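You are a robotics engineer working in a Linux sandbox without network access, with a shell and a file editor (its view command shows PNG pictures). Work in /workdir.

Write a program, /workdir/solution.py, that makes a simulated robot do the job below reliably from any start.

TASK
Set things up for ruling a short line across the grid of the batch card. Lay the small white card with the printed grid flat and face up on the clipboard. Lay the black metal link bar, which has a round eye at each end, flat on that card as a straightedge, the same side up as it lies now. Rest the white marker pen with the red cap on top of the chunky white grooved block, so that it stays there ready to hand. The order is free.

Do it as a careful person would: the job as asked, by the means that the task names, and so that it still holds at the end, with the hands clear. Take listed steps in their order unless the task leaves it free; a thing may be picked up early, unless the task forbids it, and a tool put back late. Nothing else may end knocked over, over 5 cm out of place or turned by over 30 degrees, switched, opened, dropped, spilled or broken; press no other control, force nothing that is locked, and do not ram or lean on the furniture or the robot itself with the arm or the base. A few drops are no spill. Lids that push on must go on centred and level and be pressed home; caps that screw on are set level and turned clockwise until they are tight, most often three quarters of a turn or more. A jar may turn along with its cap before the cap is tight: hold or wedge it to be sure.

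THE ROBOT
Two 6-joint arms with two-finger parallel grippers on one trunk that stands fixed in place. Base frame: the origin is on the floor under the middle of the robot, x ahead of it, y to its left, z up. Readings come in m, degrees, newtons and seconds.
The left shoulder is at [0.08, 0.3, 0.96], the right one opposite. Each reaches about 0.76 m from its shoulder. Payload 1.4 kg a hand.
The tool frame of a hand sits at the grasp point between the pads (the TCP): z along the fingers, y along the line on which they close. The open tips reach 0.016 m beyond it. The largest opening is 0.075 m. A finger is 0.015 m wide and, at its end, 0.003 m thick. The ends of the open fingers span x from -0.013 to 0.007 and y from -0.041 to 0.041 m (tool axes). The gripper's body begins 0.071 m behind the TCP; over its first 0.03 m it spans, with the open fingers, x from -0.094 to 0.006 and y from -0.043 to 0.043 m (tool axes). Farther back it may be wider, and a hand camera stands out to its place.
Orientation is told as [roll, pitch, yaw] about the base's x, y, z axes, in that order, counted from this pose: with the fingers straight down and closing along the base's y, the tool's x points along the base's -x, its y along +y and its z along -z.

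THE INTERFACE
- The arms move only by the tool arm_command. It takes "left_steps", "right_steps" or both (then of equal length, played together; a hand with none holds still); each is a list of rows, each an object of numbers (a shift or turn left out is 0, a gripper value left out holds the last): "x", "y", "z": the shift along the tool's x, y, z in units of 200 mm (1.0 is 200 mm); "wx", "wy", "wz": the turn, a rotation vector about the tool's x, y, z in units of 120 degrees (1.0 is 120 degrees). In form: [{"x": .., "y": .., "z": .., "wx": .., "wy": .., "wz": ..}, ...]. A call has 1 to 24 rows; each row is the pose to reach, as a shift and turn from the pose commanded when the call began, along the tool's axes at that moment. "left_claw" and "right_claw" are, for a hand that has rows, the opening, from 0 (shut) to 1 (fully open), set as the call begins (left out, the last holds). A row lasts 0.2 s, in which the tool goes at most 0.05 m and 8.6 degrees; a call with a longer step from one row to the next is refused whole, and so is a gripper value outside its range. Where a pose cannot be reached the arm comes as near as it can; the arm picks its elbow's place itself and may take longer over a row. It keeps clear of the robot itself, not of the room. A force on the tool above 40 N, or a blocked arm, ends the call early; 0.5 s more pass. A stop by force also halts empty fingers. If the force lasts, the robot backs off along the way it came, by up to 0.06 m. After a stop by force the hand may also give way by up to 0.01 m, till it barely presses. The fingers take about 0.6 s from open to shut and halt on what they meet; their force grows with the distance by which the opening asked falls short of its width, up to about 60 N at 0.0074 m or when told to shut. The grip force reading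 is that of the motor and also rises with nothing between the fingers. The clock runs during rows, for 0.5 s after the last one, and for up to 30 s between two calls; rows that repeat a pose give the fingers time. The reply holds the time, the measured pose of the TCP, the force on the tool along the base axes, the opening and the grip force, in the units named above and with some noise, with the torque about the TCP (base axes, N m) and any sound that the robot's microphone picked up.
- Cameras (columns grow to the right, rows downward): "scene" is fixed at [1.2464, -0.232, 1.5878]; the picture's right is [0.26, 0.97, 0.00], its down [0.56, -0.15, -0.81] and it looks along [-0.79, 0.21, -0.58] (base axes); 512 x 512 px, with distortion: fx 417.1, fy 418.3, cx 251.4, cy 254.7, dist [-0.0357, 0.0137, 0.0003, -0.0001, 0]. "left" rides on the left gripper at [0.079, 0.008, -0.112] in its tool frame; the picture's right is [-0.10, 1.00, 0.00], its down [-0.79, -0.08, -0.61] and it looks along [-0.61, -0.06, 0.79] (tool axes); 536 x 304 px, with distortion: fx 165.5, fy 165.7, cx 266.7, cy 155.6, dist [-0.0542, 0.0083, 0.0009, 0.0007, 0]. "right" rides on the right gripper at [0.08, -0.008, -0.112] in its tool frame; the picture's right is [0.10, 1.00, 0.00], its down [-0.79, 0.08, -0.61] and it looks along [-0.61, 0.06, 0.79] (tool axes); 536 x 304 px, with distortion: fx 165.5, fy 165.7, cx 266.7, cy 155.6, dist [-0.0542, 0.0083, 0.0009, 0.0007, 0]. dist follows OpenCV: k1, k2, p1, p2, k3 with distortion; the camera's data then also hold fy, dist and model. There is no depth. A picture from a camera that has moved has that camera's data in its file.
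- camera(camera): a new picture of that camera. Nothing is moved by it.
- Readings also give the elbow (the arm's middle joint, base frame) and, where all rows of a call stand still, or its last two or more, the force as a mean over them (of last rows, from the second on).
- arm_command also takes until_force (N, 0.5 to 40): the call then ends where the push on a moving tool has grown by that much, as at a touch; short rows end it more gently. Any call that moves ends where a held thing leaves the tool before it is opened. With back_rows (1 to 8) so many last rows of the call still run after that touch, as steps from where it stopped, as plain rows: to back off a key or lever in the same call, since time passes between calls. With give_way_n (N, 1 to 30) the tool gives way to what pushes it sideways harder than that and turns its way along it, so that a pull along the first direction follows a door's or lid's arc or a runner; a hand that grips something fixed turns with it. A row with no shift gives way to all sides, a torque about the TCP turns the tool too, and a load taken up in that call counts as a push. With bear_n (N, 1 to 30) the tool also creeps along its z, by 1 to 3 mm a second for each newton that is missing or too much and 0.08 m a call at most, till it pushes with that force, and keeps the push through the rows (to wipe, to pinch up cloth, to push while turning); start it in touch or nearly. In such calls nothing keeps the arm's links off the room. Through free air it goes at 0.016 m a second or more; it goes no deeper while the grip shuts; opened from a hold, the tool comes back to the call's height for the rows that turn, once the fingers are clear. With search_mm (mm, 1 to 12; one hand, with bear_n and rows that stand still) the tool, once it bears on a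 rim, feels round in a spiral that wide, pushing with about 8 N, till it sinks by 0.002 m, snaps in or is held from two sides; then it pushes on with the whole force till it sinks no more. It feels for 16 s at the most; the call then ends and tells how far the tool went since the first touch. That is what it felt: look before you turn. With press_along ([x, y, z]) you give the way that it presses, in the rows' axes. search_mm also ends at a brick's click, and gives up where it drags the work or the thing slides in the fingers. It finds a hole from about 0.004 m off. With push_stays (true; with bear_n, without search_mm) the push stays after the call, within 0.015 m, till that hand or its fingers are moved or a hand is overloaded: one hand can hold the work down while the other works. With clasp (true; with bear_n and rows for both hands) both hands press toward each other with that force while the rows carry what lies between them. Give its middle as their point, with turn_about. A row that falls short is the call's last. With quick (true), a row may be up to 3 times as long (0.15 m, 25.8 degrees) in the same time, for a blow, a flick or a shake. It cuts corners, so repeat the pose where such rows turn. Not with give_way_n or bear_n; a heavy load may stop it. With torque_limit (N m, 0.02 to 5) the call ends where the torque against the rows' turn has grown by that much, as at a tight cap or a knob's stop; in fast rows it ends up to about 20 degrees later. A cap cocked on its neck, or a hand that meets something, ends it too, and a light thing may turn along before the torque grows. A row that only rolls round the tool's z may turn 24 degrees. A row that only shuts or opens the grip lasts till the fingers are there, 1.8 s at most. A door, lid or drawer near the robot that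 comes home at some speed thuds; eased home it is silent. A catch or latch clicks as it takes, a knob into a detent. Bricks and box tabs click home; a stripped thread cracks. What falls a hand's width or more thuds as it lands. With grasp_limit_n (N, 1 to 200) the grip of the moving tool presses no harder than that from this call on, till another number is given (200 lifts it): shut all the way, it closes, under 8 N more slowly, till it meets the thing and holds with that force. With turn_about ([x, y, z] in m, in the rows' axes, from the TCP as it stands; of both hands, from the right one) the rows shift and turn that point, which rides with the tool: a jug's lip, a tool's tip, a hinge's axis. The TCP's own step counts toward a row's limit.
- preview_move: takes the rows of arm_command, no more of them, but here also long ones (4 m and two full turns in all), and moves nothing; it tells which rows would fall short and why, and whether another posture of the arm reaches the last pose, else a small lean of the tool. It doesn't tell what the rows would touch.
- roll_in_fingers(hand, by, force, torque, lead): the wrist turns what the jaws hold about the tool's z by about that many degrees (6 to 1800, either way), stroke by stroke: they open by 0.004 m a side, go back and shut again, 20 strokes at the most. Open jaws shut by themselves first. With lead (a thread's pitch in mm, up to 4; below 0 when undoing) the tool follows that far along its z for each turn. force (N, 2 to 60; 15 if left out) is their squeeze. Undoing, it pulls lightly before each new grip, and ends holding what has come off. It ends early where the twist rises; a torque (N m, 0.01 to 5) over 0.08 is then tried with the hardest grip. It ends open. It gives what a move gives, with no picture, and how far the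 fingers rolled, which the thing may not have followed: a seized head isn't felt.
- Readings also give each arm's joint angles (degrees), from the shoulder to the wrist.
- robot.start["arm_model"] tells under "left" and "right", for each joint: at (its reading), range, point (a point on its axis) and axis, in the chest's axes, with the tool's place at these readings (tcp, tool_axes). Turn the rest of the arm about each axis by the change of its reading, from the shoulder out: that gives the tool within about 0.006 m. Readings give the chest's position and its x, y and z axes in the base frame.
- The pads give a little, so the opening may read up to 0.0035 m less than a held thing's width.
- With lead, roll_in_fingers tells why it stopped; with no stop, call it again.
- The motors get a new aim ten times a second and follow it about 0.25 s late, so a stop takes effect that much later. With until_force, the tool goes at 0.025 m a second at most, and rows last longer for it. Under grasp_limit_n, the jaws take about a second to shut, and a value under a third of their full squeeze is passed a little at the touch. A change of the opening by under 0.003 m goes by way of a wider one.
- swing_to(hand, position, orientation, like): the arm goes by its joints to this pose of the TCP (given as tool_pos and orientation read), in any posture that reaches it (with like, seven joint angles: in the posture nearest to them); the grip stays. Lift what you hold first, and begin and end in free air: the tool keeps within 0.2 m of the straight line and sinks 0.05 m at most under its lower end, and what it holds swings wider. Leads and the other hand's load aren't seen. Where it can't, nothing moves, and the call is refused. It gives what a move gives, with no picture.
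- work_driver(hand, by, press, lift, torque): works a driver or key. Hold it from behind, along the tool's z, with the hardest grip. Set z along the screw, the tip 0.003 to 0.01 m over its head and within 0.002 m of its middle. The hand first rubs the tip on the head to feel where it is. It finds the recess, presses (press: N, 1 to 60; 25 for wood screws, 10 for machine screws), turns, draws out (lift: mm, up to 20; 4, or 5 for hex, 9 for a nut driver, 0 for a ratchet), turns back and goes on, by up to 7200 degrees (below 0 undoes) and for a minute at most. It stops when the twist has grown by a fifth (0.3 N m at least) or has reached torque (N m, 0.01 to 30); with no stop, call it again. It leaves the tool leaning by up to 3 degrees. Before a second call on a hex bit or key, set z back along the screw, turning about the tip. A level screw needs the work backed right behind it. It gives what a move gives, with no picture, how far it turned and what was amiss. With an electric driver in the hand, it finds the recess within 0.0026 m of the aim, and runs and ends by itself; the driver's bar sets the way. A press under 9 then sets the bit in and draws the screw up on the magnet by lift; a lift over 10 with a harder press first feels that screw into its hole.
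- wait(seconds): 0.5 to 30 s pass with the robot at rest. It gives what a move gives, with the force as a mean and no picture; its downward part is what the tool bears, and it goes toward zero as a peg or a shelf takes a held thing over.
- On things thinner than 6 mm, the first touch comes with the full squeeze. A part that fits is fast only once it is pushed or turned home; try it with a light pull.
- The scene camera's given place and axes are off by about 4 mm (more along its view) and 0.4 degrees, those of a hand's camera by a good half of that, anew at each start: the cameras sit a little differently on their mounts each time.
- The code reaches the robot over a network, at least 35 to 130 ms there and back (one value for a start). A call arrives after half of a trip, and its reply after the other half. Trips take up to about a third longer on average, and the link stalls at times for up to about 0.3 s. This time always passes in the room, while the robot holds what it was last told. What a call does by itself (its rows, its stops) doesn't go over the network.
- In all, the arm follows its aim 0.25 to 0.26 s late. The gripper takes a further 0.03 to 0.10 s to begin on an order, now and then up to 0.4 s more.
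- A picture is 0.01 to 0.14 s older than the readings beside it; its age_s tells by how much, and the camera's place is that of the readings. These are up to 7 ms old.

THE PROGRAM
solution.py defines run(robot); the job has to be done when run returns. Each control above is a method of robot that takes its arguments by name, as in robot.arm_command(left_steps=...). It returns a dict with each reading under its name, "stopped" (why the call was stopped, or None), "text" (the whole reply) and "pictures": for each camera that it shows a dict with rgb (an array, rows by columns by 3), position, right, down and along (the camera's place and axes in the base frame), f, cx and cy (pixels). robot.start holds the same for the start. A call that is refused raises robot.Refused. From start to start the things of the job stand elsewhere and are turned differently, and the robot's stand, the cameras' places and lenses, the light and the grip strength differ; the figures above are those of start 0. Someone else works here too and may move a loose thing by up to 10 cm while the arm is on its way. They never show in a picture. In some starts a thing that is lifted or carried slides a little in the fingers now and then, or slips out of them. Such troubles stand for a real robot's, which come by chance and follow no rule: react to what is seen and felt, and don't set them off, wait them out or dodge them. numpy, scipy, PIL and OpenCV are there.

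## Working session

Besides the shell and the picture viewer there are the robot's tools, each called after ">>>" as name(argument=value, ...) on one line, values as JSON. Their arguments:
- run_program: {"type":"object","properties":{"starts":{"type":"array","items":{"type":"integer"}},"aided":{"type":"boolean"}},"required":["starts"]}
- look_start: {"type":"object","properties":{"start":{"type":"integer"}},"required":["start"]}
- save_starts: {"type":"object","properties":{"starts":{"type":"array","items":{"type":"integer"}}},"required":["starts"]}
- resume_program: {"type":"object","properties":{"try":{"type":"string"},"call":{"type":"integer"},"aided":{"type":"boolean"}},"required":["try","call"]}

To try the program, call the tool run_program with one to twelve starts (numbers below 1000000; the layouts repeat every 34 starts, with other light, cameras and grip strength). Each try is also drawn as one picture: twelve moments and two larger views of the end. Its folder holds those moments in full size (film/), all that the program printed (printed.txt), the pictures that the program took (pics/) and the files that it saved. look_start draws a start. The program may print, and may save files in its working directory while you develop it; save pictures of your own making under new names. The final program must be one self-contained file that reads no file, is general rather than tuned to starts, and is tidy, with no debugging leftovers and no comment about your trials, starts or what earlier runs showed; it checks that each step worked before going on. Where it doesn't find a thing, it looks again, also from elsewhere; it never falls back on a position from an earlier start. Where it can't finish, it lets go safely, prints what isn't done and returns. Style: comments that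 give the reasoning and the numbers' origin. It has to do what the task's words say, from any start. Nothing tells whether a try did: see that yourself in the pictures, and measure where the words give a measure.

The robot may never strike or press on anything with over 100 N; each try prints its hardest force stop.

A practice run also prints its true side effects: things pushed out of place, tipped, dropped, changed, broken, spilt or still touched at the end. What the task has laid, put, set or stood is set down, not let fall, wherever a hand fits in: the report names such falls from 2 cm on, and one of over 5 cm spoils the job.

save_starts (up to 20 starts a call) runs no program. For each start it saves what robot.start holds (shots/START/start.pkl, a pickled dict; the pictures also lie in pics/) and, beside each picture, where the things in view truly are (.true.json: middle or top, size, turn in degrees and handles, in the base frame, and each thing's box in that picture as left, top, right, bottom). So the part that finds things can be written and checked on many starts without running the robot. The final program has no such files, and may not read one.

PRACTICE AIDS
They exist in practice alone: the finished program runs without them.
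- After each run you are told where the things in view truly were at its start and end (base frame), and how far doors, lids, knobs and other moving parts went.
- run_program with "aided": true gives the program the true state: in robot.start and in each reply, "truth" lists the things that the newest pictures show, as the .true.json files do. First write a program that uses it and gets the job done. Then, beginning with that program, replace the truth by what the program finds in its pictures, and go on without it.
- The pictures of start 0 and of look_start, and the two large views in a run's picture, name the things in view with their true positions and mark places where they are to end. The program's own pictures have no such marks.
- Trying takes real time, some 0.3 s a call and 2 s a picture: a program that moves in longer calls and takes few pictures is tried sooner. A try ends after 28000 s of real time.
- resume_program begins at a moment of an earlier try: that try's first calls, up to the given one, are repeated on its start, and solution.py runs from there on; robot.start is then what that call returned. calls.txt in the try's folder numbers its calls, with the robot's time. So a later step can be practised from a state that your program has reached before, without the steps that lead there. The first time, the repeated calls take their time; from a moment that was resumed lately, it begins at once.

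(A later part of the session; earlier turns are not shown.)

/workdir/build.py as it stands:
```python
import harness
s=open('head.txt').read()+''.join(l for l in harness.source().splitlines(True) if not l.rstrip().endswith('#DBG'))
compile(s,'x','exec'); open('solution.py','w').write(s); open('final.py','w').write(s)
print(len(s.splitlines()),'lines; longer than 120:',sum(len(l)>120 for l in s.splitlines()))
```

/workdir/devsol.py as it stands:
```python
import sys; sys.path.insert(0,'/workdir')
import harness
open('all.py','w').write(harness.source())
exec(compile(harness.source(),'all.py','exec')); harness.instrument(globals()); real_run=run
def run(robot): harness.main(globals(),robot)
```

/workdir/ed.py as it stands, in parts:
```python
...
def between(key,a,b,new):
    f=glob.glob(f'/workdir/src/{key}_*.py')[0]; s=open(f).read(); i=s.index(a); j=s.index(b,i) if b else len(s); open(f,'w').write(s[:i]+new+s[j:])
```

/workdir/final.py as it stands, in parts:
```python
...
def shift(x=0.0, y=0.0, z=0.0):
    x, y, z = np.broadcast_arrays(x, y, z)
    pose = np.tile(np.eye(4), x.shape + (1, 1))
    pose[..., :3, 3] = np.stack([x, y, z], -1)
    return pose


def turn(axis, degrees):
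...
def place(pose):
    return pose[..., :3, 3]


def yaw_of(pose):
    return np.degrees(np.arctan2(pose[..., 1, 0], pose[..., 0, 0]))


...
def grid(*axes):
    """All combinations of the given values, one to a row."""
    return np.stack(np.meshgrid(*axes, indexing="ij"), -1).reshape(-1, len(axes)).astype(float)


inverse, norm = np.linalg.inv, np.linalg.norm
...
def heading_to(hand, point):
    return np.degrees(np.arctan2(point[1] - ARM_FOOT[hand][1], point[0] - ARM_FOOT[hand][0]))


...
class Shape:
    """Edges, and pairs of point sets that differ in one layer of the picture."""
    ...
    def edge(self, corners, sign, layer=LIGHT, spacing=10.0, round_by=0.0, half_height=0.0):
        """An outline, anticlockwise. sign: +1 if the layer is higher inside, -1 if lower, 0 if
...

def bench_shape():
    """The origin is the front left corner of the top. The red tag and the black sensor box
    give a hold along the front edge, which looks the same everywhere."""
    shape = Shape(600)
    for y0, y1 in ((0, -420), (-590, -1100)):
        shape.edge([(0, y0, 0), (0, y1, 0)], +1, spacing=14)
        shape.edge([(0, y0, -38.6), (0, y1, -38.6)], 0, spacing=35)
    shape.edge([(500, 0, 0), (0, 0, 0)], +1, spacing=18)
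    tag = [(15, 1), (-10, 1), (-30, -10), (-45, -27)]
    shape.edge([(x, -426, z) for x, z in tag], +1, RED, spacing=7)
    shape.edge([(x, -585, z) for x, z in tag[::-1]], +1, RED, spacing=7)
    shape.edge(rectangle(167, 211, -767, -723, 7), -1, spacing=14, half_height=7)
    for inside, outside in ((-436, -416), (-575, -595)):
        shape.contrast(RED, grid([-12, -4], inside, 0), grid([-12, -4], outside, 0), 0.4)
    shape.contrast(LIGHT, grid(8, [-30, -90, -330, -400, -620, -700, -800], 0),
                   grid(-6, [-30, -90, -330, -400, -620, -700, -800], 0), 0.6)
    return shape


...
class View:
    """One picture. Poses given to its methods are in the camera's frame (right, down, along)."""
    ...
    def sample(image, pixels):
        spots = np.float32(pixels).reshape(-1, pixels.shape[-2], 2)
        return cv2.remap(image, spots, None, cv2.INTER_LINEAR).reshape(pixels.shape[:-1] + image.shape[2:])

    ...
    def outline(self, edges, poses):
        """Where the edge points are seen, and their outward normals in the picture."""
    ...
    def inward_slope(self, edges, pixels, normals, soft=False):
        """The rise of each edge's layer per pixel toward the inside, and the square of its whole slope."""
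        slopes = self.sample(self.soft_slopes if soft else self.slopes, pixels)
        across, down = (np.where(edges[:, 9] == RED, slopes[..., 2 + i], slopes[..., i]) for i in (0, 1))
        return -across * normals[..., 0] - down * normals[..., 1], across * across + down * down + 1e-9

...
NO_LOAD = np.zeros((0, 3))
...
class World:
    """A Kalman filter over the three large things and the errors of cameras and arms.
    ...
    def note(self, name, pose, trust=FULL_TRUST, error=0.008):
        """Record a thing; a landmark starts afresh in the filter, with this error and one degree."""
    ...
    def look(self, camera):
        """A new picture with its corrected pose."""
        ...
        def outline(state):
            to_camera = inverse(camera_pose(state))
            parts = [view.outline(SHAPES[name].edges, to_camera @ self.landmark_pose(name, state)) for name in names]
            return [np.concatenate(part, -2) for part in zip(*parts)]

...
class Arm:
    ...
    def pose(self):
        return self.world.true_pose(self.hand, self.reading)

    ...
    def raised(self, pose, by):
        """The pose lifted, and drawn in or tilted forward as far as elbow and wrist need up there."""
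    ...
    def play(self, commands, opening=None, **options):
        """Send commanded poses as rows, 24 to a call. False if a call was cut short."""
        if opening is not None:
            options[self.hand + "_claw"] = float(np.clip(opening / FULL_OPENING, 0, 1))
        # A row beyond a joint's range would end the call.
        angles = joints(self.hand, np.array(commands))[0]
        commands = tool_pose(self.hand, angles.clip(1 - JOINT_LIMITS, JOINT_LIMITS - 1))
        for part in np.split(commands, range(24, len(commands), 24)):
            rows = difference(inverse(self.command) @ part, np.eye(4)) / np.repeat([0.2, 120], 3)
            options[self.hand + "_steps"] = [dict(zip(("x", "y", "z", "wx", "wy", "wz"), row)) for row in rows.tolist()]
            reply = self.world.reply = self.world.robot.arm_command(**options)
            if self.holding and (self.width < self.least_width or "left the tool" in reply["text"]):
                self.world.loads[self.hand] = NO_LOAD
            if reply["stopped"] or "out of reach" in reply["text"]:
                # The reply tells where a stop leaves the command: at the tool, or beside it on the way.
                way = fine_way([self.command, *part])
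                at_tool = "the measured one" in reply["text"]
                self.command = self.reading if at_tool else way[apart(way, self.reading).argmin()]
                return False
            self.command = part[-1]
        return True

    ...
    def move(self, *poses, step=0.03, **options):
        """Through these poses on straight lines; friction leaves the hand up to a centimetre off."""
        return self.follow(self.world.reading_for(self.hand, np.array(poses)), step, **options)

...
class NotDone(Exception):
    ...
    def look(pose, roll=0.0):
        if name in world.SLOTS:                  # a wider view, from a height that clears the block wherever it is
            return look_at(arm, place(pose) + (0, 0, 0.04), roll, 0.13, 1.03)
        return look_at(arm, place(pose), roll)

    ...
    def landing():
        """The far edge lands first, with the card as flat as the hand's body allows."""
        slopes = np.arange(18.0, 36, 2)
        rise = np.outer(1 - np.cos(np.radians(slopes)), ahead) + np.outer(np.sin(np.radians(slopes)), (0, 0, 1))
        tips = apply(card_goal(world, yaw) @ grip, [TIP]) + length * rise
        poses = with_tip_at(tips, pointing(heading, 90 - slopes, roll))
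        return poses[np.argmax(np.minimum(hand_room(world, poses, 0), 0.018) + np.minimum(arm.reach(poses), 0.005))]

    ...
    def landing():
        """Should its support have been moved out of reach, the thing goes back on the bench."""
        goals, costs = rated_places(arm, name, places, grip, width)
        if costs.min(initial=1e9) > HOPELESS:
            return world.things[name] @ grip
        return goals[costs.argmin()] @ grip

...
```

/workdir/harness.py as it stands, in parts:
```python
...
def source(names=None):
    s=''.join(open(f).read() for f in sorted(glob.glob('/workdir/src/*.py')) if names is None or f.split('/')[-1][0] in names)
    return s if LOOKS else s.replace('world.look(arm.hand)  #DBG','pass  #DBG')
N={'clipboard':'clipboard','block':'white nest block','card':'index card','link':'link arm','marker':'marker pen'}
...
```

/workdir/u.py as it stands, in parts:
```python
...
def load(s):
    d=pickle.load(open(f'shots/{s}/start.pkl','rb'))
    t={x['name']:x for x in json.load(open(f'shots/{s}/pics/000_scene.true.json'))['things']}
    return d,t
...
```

```bash
cd /workdir && cat rp.py; echo ------; cat rep2.py; echo -----; cat ed.py; sed -n 228,248p src/d_world.py; ls -d runs/0[3-5]*/log.pkl | sed 's/runs\///; s/_start.*//' | uniq -c | tr '\n' ' '
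```

```text
# offline replay of an unaided run's pictures
import json,os
from harness import *
exec(source())
from PIL import Image
def pic(f):
    d=json.load(open(f[:-4]+'.json')); d['rgb']=np.array(Image.open(f).convert('RGB')); return d
class Fake:
    def __init__(s,run):
        s.fs=sorted(glob.glob(f'runs/{run}/pics/*.png'))[3:]; s.i=0
        s.start=pickle.load(open(f'shots/{run.split("start")[1]}/start.pkl','rb'))
    def wait(s,seconds): return s.start
    def camera(s,camera): return {'pictures':{camera:pic(s.fs[s.i])}}
def replay(run):
    r=Fake(run); w=World(r)
    for r.i,f in enumerate(r.fs):
        n,cam=os.path.basename(f)[:-4].split('_'); v=w.look(cam)
        if 'bench' not in w.things:
            w.note('bench',v.search(SHAPES["bench"], lambda x, y, yaw: lying(x, y, BENCH_TOP, yaw),(0.35, 0.2, 0), (0.7, 0.62, 0), v.clear)[1])
        for m in('block','clipboard'):
            if m not in w.things: w.spot(v,m)
        yield int(n),cam,v,w
def sp(w,v,name,*a,**k):
    ok=w.spot(v,name,*a,**k); print('   ',name,ok,[(f'{s:.2f}',(place(p)*1000).round().astype(int).tolist(),int(yaw_of(p)),f) for s,p,f in w.tried]); return ok
------
# rep2.py 'old=>new;...' rundirs...: innovation of the filter under changed source
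import os; os.environ['OMP_NUM_THREADS']=os.environ['OPENBLAS_NUM_THREADS']='1'
from harness import *
S=source('abcd')
for c in filter(None,sys.argv[1].split(';')):
    a,b=c.split('=>'); assert a in S,a; S=S.replace(a,b)
exec(S); cv2.setNumThreads(1)
from multiprocessing import Pool
class R:
    def camera(s,camera): return s.r
    def wait(s,seconds): return s.last
def one(r):
    L=pickle.load(open(r+'/log.pkl','rb')); rb=R(); rb.last=rb.start=L[0][2]; w=World(rb); D=[]; out=''
    for i,(n,k,rep) in enumerate(L):
        if n=='arm_command': rb.last=w.reply=rep
        if n=='camera' and 'block' in k['things'] and i<int(os.environ.get('N',200)):
            if not w.things:
                for m in('bench','clipboard','block'): w.note(m,k['things'][m])
            c=k['camera']; rb.r=rep
            if c!='scene': rd=View(rep['pictures'][c]).told@inverse(w.mounts[c]); a=w.true_pose(c,rd)
            v=w.look(c)
            if c!='scene':
                d=difference(w.true_pose(c,rd),a); q=joints(c,rd)[0]; D.append((q[2]>130,v.fit,norm(d[:3])*1000,norm(d[3:])))
                if q[2]>130: out+=f' {i}:{v.fit:.2f}{np.int32(d[:3]*1000)}'
    return np.array(D),f"{r[5:]} {out}\n"+'\n'.join(f"    {h} J{w.state[w.SLOTS[h]][:6]} S{w.state[w.SLOTS[h]][6:9]*1000} M{w.state[w.SLOTS[h]][9:12]*1000}" for h in('left','right'))
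with Pool(2) as p: X=p.map(one,sys.argv[2:])
if not os.environ.get('Q'):
    for _,t in X: print(t.replace('[ ','[').replace('  ',' '))
D=np.vstack([x[0] for x in X])
for m in(0,1): E=D[D[:,0]==m]; print('pinch' if m else 'other',len(E),'fit %.3f low %.3f'%(E[:,1].mean(),(E[:,1]<.4).mean()),'innov mm',np.percentile(E[:,2],[50,75,90]),'deg',np.percentile(E[:,3],[50,75,90]).round(2).tolist())
-----
import glob
def rep(key,old,new,cnt=1):
    f=glob.glob(f'/workdir/src/{key}_*.py')[0]; s=open(f).read(); assert old in s,(key,old[:60]); open(f,'w').write(s.replace(old,new) if cnt==0 else s.replace(old,new,cnt))
def between(key,a,b,new):
    f=glob.glob(f'/workdir/src/{key}_*.py')[0]; s=open(f).read(); i=s.index(a); j=s.index(b,i) if b else len(s); open(f,'w').write(s[:i]+new+s[j:])
                state = self.state + change
            surprise = change @ (slope.T * weights) @ gaps           # squared, in standard deviations
            return found.sum() - 0.2 * seen.sum() - surprise / 4, found.sum() / (seen.sum() + 5), state, spread

        # Distant points crowd into few pixels and tell less.
        gaps = norm(np.diff(outline(self.state)[0], axis=0), axis=1)
        worth = np.minimum(np.minimum(np.r_[gaps, 6], np.r_[6, gaps]) / 6, 1)
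        guesses = self.random.multivariate_normal(self.state, self.spread, 2500, check_valid="ignore")
        pixels, normals = outline(guesses)
        merit = ((view.edge_strength(edges, pixels, normals, True) - 0.2) * view.sample(view.clear, pixels)) @ worth
        starts = [self.state, *guesses[np.argsort(-merit)[:9]]]
        _, fit, state, spread = max(map(settle, starts), key=lambda result: result[0])
        if fit > 0.35:                           # chance matches reach about 0.25
            self.state, self.spread = state, (spread + spread.T) / 2
            self.things.update({name: self.landmark_pose(name, state) for name in names})
        view.fit = fit  #DBG

    def obstacles(self, but=()):
        """Boxes (pose, low corner, high corner) that the hands keep clear of, the bench's top first."""
        bench = self.things["bench"]
        boxes = [(bench, low, high) for low, high in FURNITURE]
      1 030       1 031       1 032       6 033       1 035      12 036       4 043      12 044       6 047      12 048       6 049       8 050      12 051      12 052      12 053       6 054       2 055       3 057 
```

```bash
cd /workdir && cat > rep3.py <<'E'
# rep3.py tag 'old=>new;;...' rundirs...: error of the finds under changed source
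import os; os.environ['OMP_NUM_THREADS']=os.environ['OPENBLAS_NUM_THREADS']='1'
from harness import *
S=source('abcd')
for c in filter(None,sys.argv[2].split(';;')):
    a,b=c.split('=>'); assert a in S,a; S=S.replace(a,b)
exec(S); cv2.setNumThreads(1)
from multiprocessing import Pool
class R:
    def camera(s,camera): return s.r
    def wait(s,seconds): return s.last
def one(r):
    L=pickle.load(open(r+'/log.pkl','rb')); rb=R(); rb.last=rb.start=L[0][2]; w=World(rb); D=[]; T={}
    for i,(n,k,rep) in enumerate(L[:220]):
        now={t['name']:t for t in rep.get('truth',[])}; T.update(now)
        if n=='arm_command': rb.last=w.reply=rep
        if n=='camera' and 'clipboard' in k['things']:
            if not w.things:
                for m in('bench','clipboard','block'): w.note(m,k['things'][m])
            for m in('clipboard','block'):
                if norm(place(w.things[m]-k['things'][m]))>.02: w.note(m,k['things'][m])
            c=k['camera']; rb.r=rep; v=w.look(c)
            if c=='scene': continue
            ref='block' if c=='left' else 'clipboard'; off=place(w.things[ref])[:2]-T[N[ref]]['centre'][:2]
            if norm(off)>.015: continue
            for m,sc,p in k['finds']:
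                if m in('card','link','marker') and N[m] in now and sc>.66 and norm(place(p)[:2]-now[N[m]]['centre'][:2])<.03:
                    # the same spot in the picture, on the same level
                    ray=place(v.pose@inverse(k['pose'])@p)-place(v.pose); q=place(v.pose)+ray*(p[2,3]-v.pose[2,3])/ray[2]
                    D.append((r[5:],i,c,m,v.fit,(q[:2]-now[N[m]]['centre'][:2]-off)*1000)); break
    return D
with Pool(2) as p: D=sum(p.map(one,sys.argv[3:],1),[])
pickle.dump(D,open(f'v/rep3_{sys.argv[1]}.pkl','wb'))
for c,ms in(('right',['card']),('left',['card']),('left',['link','marker'])):
    X=[d for d in D if d[2]==c and d[3] in ms]; E=np.array([d[5] for d in X]); print(c,ms,len(E),'mean',E.mean(0),'sd',E.std(0).round(2).tolist(),'pct',np.percentile(norm(E,axis=1),[50,90,97,99]),'>8:',(norm(E,axis=1)>8).sum(),'nofit',sum(d[4]<=.35 for d in X))
print(*[f'{d[0][-4:]}:{d[1]}{d[3][0]}{np.int32(d[5])}' for d in sorted(D,key=lambda d:-norm(d[5]))[:14]])
E
time python rep3.py base '' runs/05[1237]_*
```

```text
right ['card'] 279 mean [0.2 5.2] sd [1.44, 3.42] pct [6.  8.2 9.  9.5] >8: 35 nofit 2
left ['card'] 97 mean [ 2.2 -3. ] sd [1.54, 1.89] pct [4.3 6.3 7.6 8.2] >8: 3 nofit 0
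left ['link', 'marker'] 313 mean [0.3 0.2] sd [4.96, 2.84] pct [ 3.3  9.1 14.3 19.1] >8: 38 nofit 0
1117:108l[-19   2] 1117:108l[-19   2] 1117:93l[-18   2] 1117:122l[-19   2] 1117:93l[-18   2] 1117:136l[-17   2] 1117:111l[-17   3] 1117:111l[-15   5] 1117:78l[-14   3] 1117:78l[-13   3] 2001:114l[-13   4] 2001:80l[-13   4] 1117:125l[-12   3] 2001:97l[-11   3]
real	5m21.570s
user	10m7.758s
sys	0m13.102s
```

```bash
cd /workdir && time python rep3.py crowd 'worth = np.minimum(np.minimum(np.r_[gaps, 6], np.r_[6, gaps]) / 6, 1)=>pp = outline(self.state)[0]; worth = 1 / np.maximum(1 - norm(pp - pp[:, None], axis=-1) / 6, 0).sum(1)' runs/05[1237]_*
```

```text
right ['card'] 279 mean [0.2 5.3] sd [1.45, 3.37] pct [6.2 8.2 9.  9.4] >8: 36 nofit 3
left ['card'] 97 mean [ 2.3 -3. ] sd [1.46, 1.79] pct [4.4 6.1 7.5 8.3] >8: 3 nofit 0
left ['link', 'marker'] 313 mean [1.2 0.1] sd [3.38, 2.75] pct [ 3.   7.   9.9 11.5] >8: 21 nofit 0
1117:78l[-14   3] 2001:80l[-12   3] 2001:114l[-12   3] 1117:81l[-11   2] 1125:86l[8 6] 1124:162m[10 -1] 1117:125l[-10   2] 1105:107m[10 -1] 1111:143m[ 9 -2] 1102:100m[ 9 -1] 1105:165m[ 9 -2] 1129:195m[ 9 -1] 1112:27c[1 9] 2001:60c[1 9]
real	4m59.924s
user	9m24.638s
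sys	0m12.868s
```

```bash
cd /workdir && cat > nb.py <<'E'
# where the next bench's edge and the block's foot are, from registered pictures
from harness import *
exec(source('abcd'))
ys=np.arange(70,104,1.); zs=np.arange(-14,15,1.); segs=[(80,200),(200,350),(350,600)]
A=np.zeros((len(segs),len(ys),len(zs))); per=[]
by=np.arange(34,50,.5); bz=np.arange(-4,40,1.); B=np.zeros((len(by),len(bz))); C=np.zeros((len(by),len(bz))); nB=nC=0
for r in sorted(glob.glob('runs/05[12]_*')):
    L=pickle.load(open(r+'/log.pkl','rb')); a=np.zeros_like(A)
    for n,k,rep in L:
        if n=='camera' and k['camera']=='left' and k['fit']>.45:
            v=View(rep['pictures']['left']); P=inverse(k['pose'])@k['things']['bench']
            g=grid(ys,zs)/1000
            for j,(x0,x1) in enumerate(segs):
                s=Shape(1); s.edge([(x0,0,0),(x1,0,0)],+1)
                px,nm=v.outline(s.edges,P@shift(0,g[:,0],g[:,1])); a[j]+=(np.clip(v.inward_slope(s.edges,px,nm)[0],0,1)*v.sample(v.clear,px)).mean(1).reshape(len(ys),-1)
            blk=k['things']['block']; blk=blk@turn('z',180*round(yaw_of(blk)/180)); P=inverse(k['pose'])@blk; cam=place(inverse(P)); g=grid(by,bz)/1000
            if cam[1]>.08:
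                s=Shape(1); s.edge([(100,0,0),(-100,0,0)],+1); px,nm=v.outline(s.edges,P@shift(0,g[:,0],g[:,1])); B+=(v.inward_slope(s.edges,px,nm)[0]*v.sample(v.clear,px)).mean(1).reshape(len(by),-1); nB+=1
    A+=a; t=a.sum(0); per.append(ys[t[:,14].argmax()])
for j in range(3): i=np.unravel_index(A[j].argmax(),A[j].shape); print(segs[j],ys[i[0]],zs[i[1]],A[j].max(),'at z0',ys[A[j][:,14].argmax()],A[j][:,14].max())
print(per)
print('block side, y=40:',dict(zip(bz.astype(int).tolist(),(B[12]/nB*1000).round().astype(int).tolist())))
i=np.unravel_index(B[:,:12].argmax(),B[:,:12].shape); print(by[i[0]],bz[i[1]])
E
python nb.py
```

```text
(80, 200) 84.0 0.0 63.51614121190505 at z0 84.0 63.51614121190505
(200, 350) 86.0 -2.0 76.6504987719236 at z0 84.0 75.09395967447199
(350, 600) 86.0 -1.0 60.50080589854588 at z0 85.0 60.048880294605624
[np.float64(84.0), np.float64(83.0), np.float64(84.0), np.float64(84.0), np.float64(86.0), np.float64(85.0), np.float64(85.0), np.float64(84.0), np.float64(82.0), np.float64(85.0), np.float64(84.0), np.float64(83.0), np.float64(82.0), np.float64(82.0), np.float64(85.0), np.float64(82.0), np.float64(85.0), np.float64(84.0), np.float64(80.0), np.float64(81.0), np.float64(85.0), np.float64(84.0), np.float64(84.0), np.float64(85.0)]
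block side, y=40: {-4: 54, -3: 73, -2: 96, -1: 117, 0: 124, 1: 113, 2: 92, 3: 71, 4: 55, 5: 45, 6: 38, 7: 34, 8: 32, 9: 30, 10: 29, 11: 28, 12: 26, 13: 24, 14: 22, 15: 19, 16: 17, 17: 15, 18: 14, 19: 14, 20: 12, 21: 10, 22: 9, 23: 6, 24: 1, 25: -6, 26: -10, 27: -5, 28: 9, 29: 27, 30: 35, 31: 28, 32: 16, 33: 9, 34: 5, 35: 3, 36: 1, 37: 0, 38: 0, 39: -2}
42.0 2.0
```

```bash
cd /workdir && cp -r src v/src_bak5 && python - <<'E'
from ed import *
between('d','        # Distant points crowd into few','        guesses = self.random','''        # Points that are far off or seen at a flat angle crowd together; those within 6 pixels count as one.
        pixels = outline(self.state)[0]
        worth = 1 / np.maximum(1 - norm(pixels - pixels[:, None], axis=-1) / 6, 0).sum(1)
''')
E
time python rep3.py nb 'shape.edge([(500, 0, 0), (0, 0, 0)], +1, spacing=18)=>shape.edge([(500, 0, 0), (0, 0, 0)], +1, spacing=18); shape.edge([(120, 84.3, 0), (500, 84.3, 0)], +1, spacing=18)' runs/05[1237]_*
```

```text
right ['card'] 279 mean [0.2 5.3] sd [1.45, 3.44] pct [6.2 8.2 9.  9.6] >8: 37 nofit 2
left ['card'] 97 mean [ 2.4 -3.3] sd [1.44, 1.8] pct [4.4 6.4 7.8 8.7] >8: 3 nofit 0
left ['link', 'marker'] 313 mean [1.3 0.1] sd [3.03, 2.63] pct [3.1 6.4 8.5 9.8] >8: 14 nofit 0
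1124:162m[10 -1] 2001:60c[ 0 10] 1108:135c[ 1 10] 1105:107m[10 -1] 1111:143m[ 9 -2] 1102:100m[9 0] 1105:165m[ 9 -2] 1129:195m[ 9 -2] 1112:27c[1 9] 1132:61c[0 9] 1040:21c[-3  8] 1106:30c[0 9] 1106:27c[0 9] 1112:30c[1 9]
real	5m26.185s
user	10m11.256s
sys	0m13.686s
```

```bash
cd /workdir && python - <<'E'
from ed import *
rep('c','''    shape.edge([(500, 0, 0), (0, 0, 0)], +1, spacing=18)
''','''    shape.edge([(500, 0, 0), (0, 0, 0)], +1, spacing=18)
    shape.edge([(120, 84.3, 0), (500, 84.3, 0)], +1, spacing=18)
''') if 'bench_shape' in open(glob.glob('src/c_*')[0]).read() else rep('b','''    shape.edge([(500, 0, 0), (0, 0, 0)], +1, spacing=18)
''','''    shape.edge([(500, 0, 0), (0, 0, 0)], +1, spacing=18)
    shape.edge([(120, 84.3, 0), (500, 84.3, 0)], +1, spacing=18)
''')
E
grep -l bench_shape src/*; cat bench3.py; cat mkdsb.py | head -30; ls shots | wc -l
```

```text
src/b_shapes.py
# landmark: score at the true pose and the best false one
import os; os.environ['OMP_NUM_THREADS']=os.environ['OPENBLAS_NUM_THREADS']='1'
from harness import *
exec(source('abcd')); cv2.setNumThreads(1)
from multiprocessing import Pool
D=pickle.load(open('v/dsb.pkl','rb')); n=sys.argv[1]
GOOD_FIT[n]=2
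def one(i):
    d=D[i]; v=View(d['pic']); v.pose=d['pose']; v.clear=np.float32(d['clear']); w=World.__new__(World); w.things={k:d['things'][k] for k in('bench','clipboard','block')}
    P=w.things[n]; w.spot(v,n,0); s0=w.tried[0][0]; del w.things[n]
    if n=='clipboard': del w.things['block']
    w.spot(v,n); got=max(w.tried,key=lambda t:t[0]); ok=apart(got[1],P)<.02
    sc=v.score
    v.score=lambda sh,poses,c,st: sc(sh,poses,c,st)*(norm(place(v.pose@poses-P),axis=-1)>.03)
    w.spot(v,n); f=max(w.tried,key=lambda t:t[0])
    v.score=sc; w.things[n]=P@turn('z',180); w.spot(v,n,0)
    return d['tag'],d['cam']=='scene',s0,f[0],ok,w.tried[0][0]
with Pool(2) as pool: R=pool.map(one,range(len(D)))
for sc in(1,0):
    Q=[r for r in R if r[1]==sc]
    print('scene' if sc else 'hand',len(Q),'true',np.percentile([r[2] for r in Q],[5,25,50]).round(2).tolist(),[f'{r[0]}:{r[2]:.2f}' for r in sorted(Q,key=lambda r:r[2])[:6]])
    print('   false',np.percentile([r[3] for r in Q],[50,75,95]).round(2).tolist(),[f'{r[0]}:{r[3]:.2f}' for r in sorted(Q,key=lambda r:-r[3])[:6]])
    print('   missed',[f'{r[0]}:{r[2]:.2f}/{r[3]:.2f}/{r[5]:.2f}' for r in Q if not r[4]][:12],'flip margin',np.percentile([r[2]-r[5] for r in Q],[0,5,50]).round(3).tolist())
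from harness import *
exec(source('abcd'))
import subprocess
D=[]
for f in('ds0','ds1'):
    seen=set()
    for d in pickle.load(open(f'v/{f}.pkl','rb')):
        key=(d['tag'].split('.')[0],*np.round(place(d['pose'])/.06))
        if key in seen: continue
        v=View(d['pic']); px=v.outline(SHAPES['block'].edges,inverse(d['pose'])@d['things']['block'])[0]
        if d['cam']=='scene' and f=='ds0' or d['cam']=='left' and v.sample(np.float32(d['clear']),px).mean()>.9 and place(d['pose'])[2]>1.05: D.append(d); seen.add(key)
L=pickle.load(open('runs/021_start16/log.pkl','rb')); st=L[0][2]; mount=inverse(read_pose(st,'left'))@View(st['pictures']['left']).told
for i in(9,12,15,18):
    n,k,rep=L[i]; p=rep['pictures']['left']; v=View(p)
    body=[(x,s*y,z) for s in(-1,1) for x,y,z in((0.008,0.046,-0.058),(-0.02,0.06,-0.085),(-0.05,0.06,-0.12))]
    for part in finger_corners(k['width'])+[body]: v.clear=v.without(apply(inverse(mount),part),v.clear)
    D.append(dict(tag=f'16.{i}',cam='left',pic=p,pose=k['pose'],clear=v.clear>0,things={**k['things'],'block':lying(.587,.225,.9,-178)}))
pickle.dump(D,open('v/dsb.pkl','wb')); print(len(D))
print(sorted({tuple(np.round(d['pic']['position'],1)) for d in D if d['cam']=='scene'}))
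161
```

```bash
cd /workdir && cat > bf.py <<'E'
import os,json; os.environ['OMP_NUM_THREADS']=os.environ['OPENBLAS_NUM_THREADS']='1'
from harness import *
new={}; exec(source(),new); old={}; exec(open('v/final_056.py').read(),old)
import cv2; cv2.setNumThreads(1)
from multiprocessing import Pool
def one(r):
    L=pickle.load(open(r,'rb')); T={}
    for n,k,rep in L[:60]: T.update({t['name']:t for t in rep.get('truth',[])})
    if 'red tag' not in T: return []
    c=np.array(T['red tag']['centre'][:2])+(.007,.505); out=[]
    for i,(n,k,rep) in enumerate(L[:5]):
        if n=='camera' and k['camera']=='scene':
            row=[]
            for G in(old,new):
                s,p=G['bench_fit'](G['View'](rep['pictures']['scene'])); row+=[s,np.linalg.norm(p[:2,3]-c)*1000]
            out.append(row)
    return out
with Pool(2) as p: a=np.array(sum(p.map(one,glob.glob('runs/04[4-9]*/log.pkl')+glob.glob('runs/05[0-3]*/log.pkl')),[]))
print(len(a))
for j in(0,2): print(np.percentile(a[:,j],[0,2,10,50]).round(3).tolist(),'err',np.percentile(a[:,j+1],[50,90,100]),'wrong',a[a[:,j+1]>40,j].round(2).tolist(),'best of two',a[:,j].reshape(-1,2).max(1).min())
E
time python bf.py
```

```text
160
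[0.295, 0.375, 0.537, 0.706] err [ 8.8 16.5 70.5] wrong [0.37] best of two 0.3994332551956177
[0.29, 0.366, 0.545, 0.704] err [ 8.8 17.4 70. ] wrong [0.29, 0.36] best of two 0.38739100098609924
real	0m40.146s
user	1m5.980s
sys	0m5.726s
```

```bash
cd /workdir && cat > bf2.py <<'E'
from harness import *
new={}; exec(source(),new); old={}; exec(open('v/final_056.py').read(),old)
class R:
    def camera(s,camera): return s.r
    def wait(s,seconds): return s.start
for r in sorted(glob.glob('runs/0[45]*/log.pkl')):
    L=pickle.load(open(r,'rb')); T={}
    for n,k,rep in L[:60]: T.update({t['name']:t for t in rep.get('truth',[])})
    for i,(n,k,rep) in enumerate(L[:12]):
        if n=='camera' and k['camera']!='scene' and not k['things']:
            c=np.array(T['red tag']['centre'][:2])+(.007,.505); row=[]
            for G in(old,new):
                rb=R(); rb.start=L[0][2]; rb.r=rep; s,p=G['bench_fit'](G['World'](rb).look(k['camera'])); row+=[f'{s:.2f}',int(np.linalg.norm(p[:2,3]-c)*1000)]
            print(r[5:18],k['camera'],*row)
E
python bf2.py; grep -n "def set_down" -A28 src/*.py | cut -c1-150 | head -40
```

```text
043_start250/ left 0.73 19 0.71 20
043_start250/ right 0.49 23 0.48 23
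043_start274/ left 0.69 9 0.68 9
043_start274/ right 0.60 22 0.58 23
043_start277/ left 0.57 64 0.57 64
043_start277/ right 0.45 39 0.44 39
043_start284/ left 0.73 3 0.71 3
043_start284/ right 0.55 22 0.54 22
054_start1127 left 0.53 74 0.53 74
054_start1127 right 0.47 39 0.46 37
054_start1133 left 0.48 79 0.49 79
054_start1133 right 0.63 19 0.59 19
054_start1134 left 0.72 8 0.71 8
054_start1134 right 0.53 23 0.52 23
054_start1135 left 0.76 14 0.74 14
054_start1135 right 0.42 45 0.41 45
054_start1142 left 0.51 46 0.51 46
054_start1142 right 0.58 33 0.55 33
054_start1144 left 0.32 105 0.31 105
054_start1144 right 0.56 67 0.53 67
055_start1127 left 0.51 74 0.50 74
055_start1127 right 0.47 39 0.46 39
055_start1144 left 0.31 157 0.31 157
055_start1144 right 0.55 67 0.53 67
src/h_run.py:84:def set_down(arm, name, grip, places):
src/h_run.py-85-    """Carry the thing to the best of the places, lower it till it rests, and let go.
src/h_run.py-86-    False if it slips out before."""
src/h_run.py-87-    world, width = arm.world, arm.width
src/h_run.py-88-
src/h_run.py-89-    def landing():
src/h_run.py-90-        """Should its support have been moved out of reach, the thing goes back on the bench."""
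src/h_run.py-91-        goals, costs = rated_places(arm, name, places, grip, width)
src/h_run.py-92-        if costs.min(initial=1e9) > HOPELESS:
src/h_run.py-93-            return world.things[name] @ grip
src/h_run.py-94-        return goals[costs.argmin()] @ grip
src/h_run.py-95-
src/h_run.py-96-    if bring_over(arm, name, landing, SUPPORT[name] if places is final_places else None):
src/h_run.py-97-        goal = landing()
src/h_run.py-98-        arm.move(arm.raised(goal, 0.03), step=0.015)
src/h_run.py-99-        arm.settle(arm.raised(goal, 0.015))
src/h_run.py-100-        if arm.holding:
src/h_run.py-101-            arm.touch_down(goal)
src/h_run.py-102-            arm.ease_off()
src/h_run.py-103-            world.look(arm.hand)  #DBG
src/h_run.py-104-            world.note(name, goal @ inverse(grip))
src/h_run.py-105-    laid = arm.holding
src/h_run.py-106-    if not laid:
src/h_run.py-107-        note_fall(arm, name, grip)
src/h_run.py-108-    arm.grip(width + 0.013)
src/h_run.py-109-    # The lower finger of a leaning hand lies under the thing's flank, so the hand leaves along
src/h_run.py-110-    # its fingers, and level where the thing has to tip over after them.
src/h_run.py-111-    side = arm.pose[:3, 1]
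src/h_run.py-112-    way = (0, 0, 1) - side * side[2]
```

```bash
cd /workdir && python - <<'E'
from ed import *
rep('h','''        goal = landing()
        arm.move(arm.raised(goal, 0.03), step=0.015)
''','''        # As the soft wrist takes up the push of the touch, the hand creeps about 4 mm away from the shoulder.
        goal = landing()
        goal = shift(*-0.004 * turn("z", heading_to(arm.hand, place(goal)))[:3, 0]) @ goal
        arm.move(arm.raised(goal, 0.03), step=0.015)
''')
rep('b','''    give a hold along the front edge, which looks the same everywhere."""''','''    give a hold along the front edge, which looks the same everywhere. The next bench's edge,
    parallel to the left one, tells the height of a camera that looks along both."""''')
rep('e','''                self.world.loads[self.hand] = NO_LOAD
            if reply["stopped"]''','''                self.world.loads[self.hand] = NO_LOAD
                print(f"The {self.hand} hand has lost what it held.")
            if reply["stopped"]''')
E
python build.py; diff v/final_056.py final.py; cp devsol.py solution.py
```

```text
1730 lines; longer than 120: 0
210c210,211
<     give a hold along the front edge, which looks the same everywhere."""
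---
>     give a hold along the front edge, which looks the same everywhere. The next bench's edge,
>     parallel to the left one, tells the height of a camera that looks along both."""
215a217
>     shape.edge([(120, 84.3, 0), (500, 84.3, 0)], +1, spacing=18)
722,724c724,726
<         # Distant points crowd into few pixels and tell less.
<         gaps = norm(np.diff(outline(self.state)[0], axis=0), axis=1)
<         worth = np.minimum(np.minimum(np.r_[gaps, 6], np.r_[6, gaps]) / 6, 1)
---
>         # Points that are far off or seen at a flat angle crowd together; those within 6 pixels count as one.
>         pixels = outline(self.state)[0]
>         worth = 1 / np.maximum(1 - norm(pixels - pixels[:, None], axis=-1) / 6, 0).sum(1)
929a932
>                 print(f"The {self.hand} hand has lost what it held.")
1618a1622
>         # As the soft wrist takes up the push of the touch, the hand creeps about 4 mm away from the shoulder.
1619a1624
>         goal = shift(*-0.004 * turn("z", heading_to(arm.hand, place(goal)))[:3, 0]) @ goal
```

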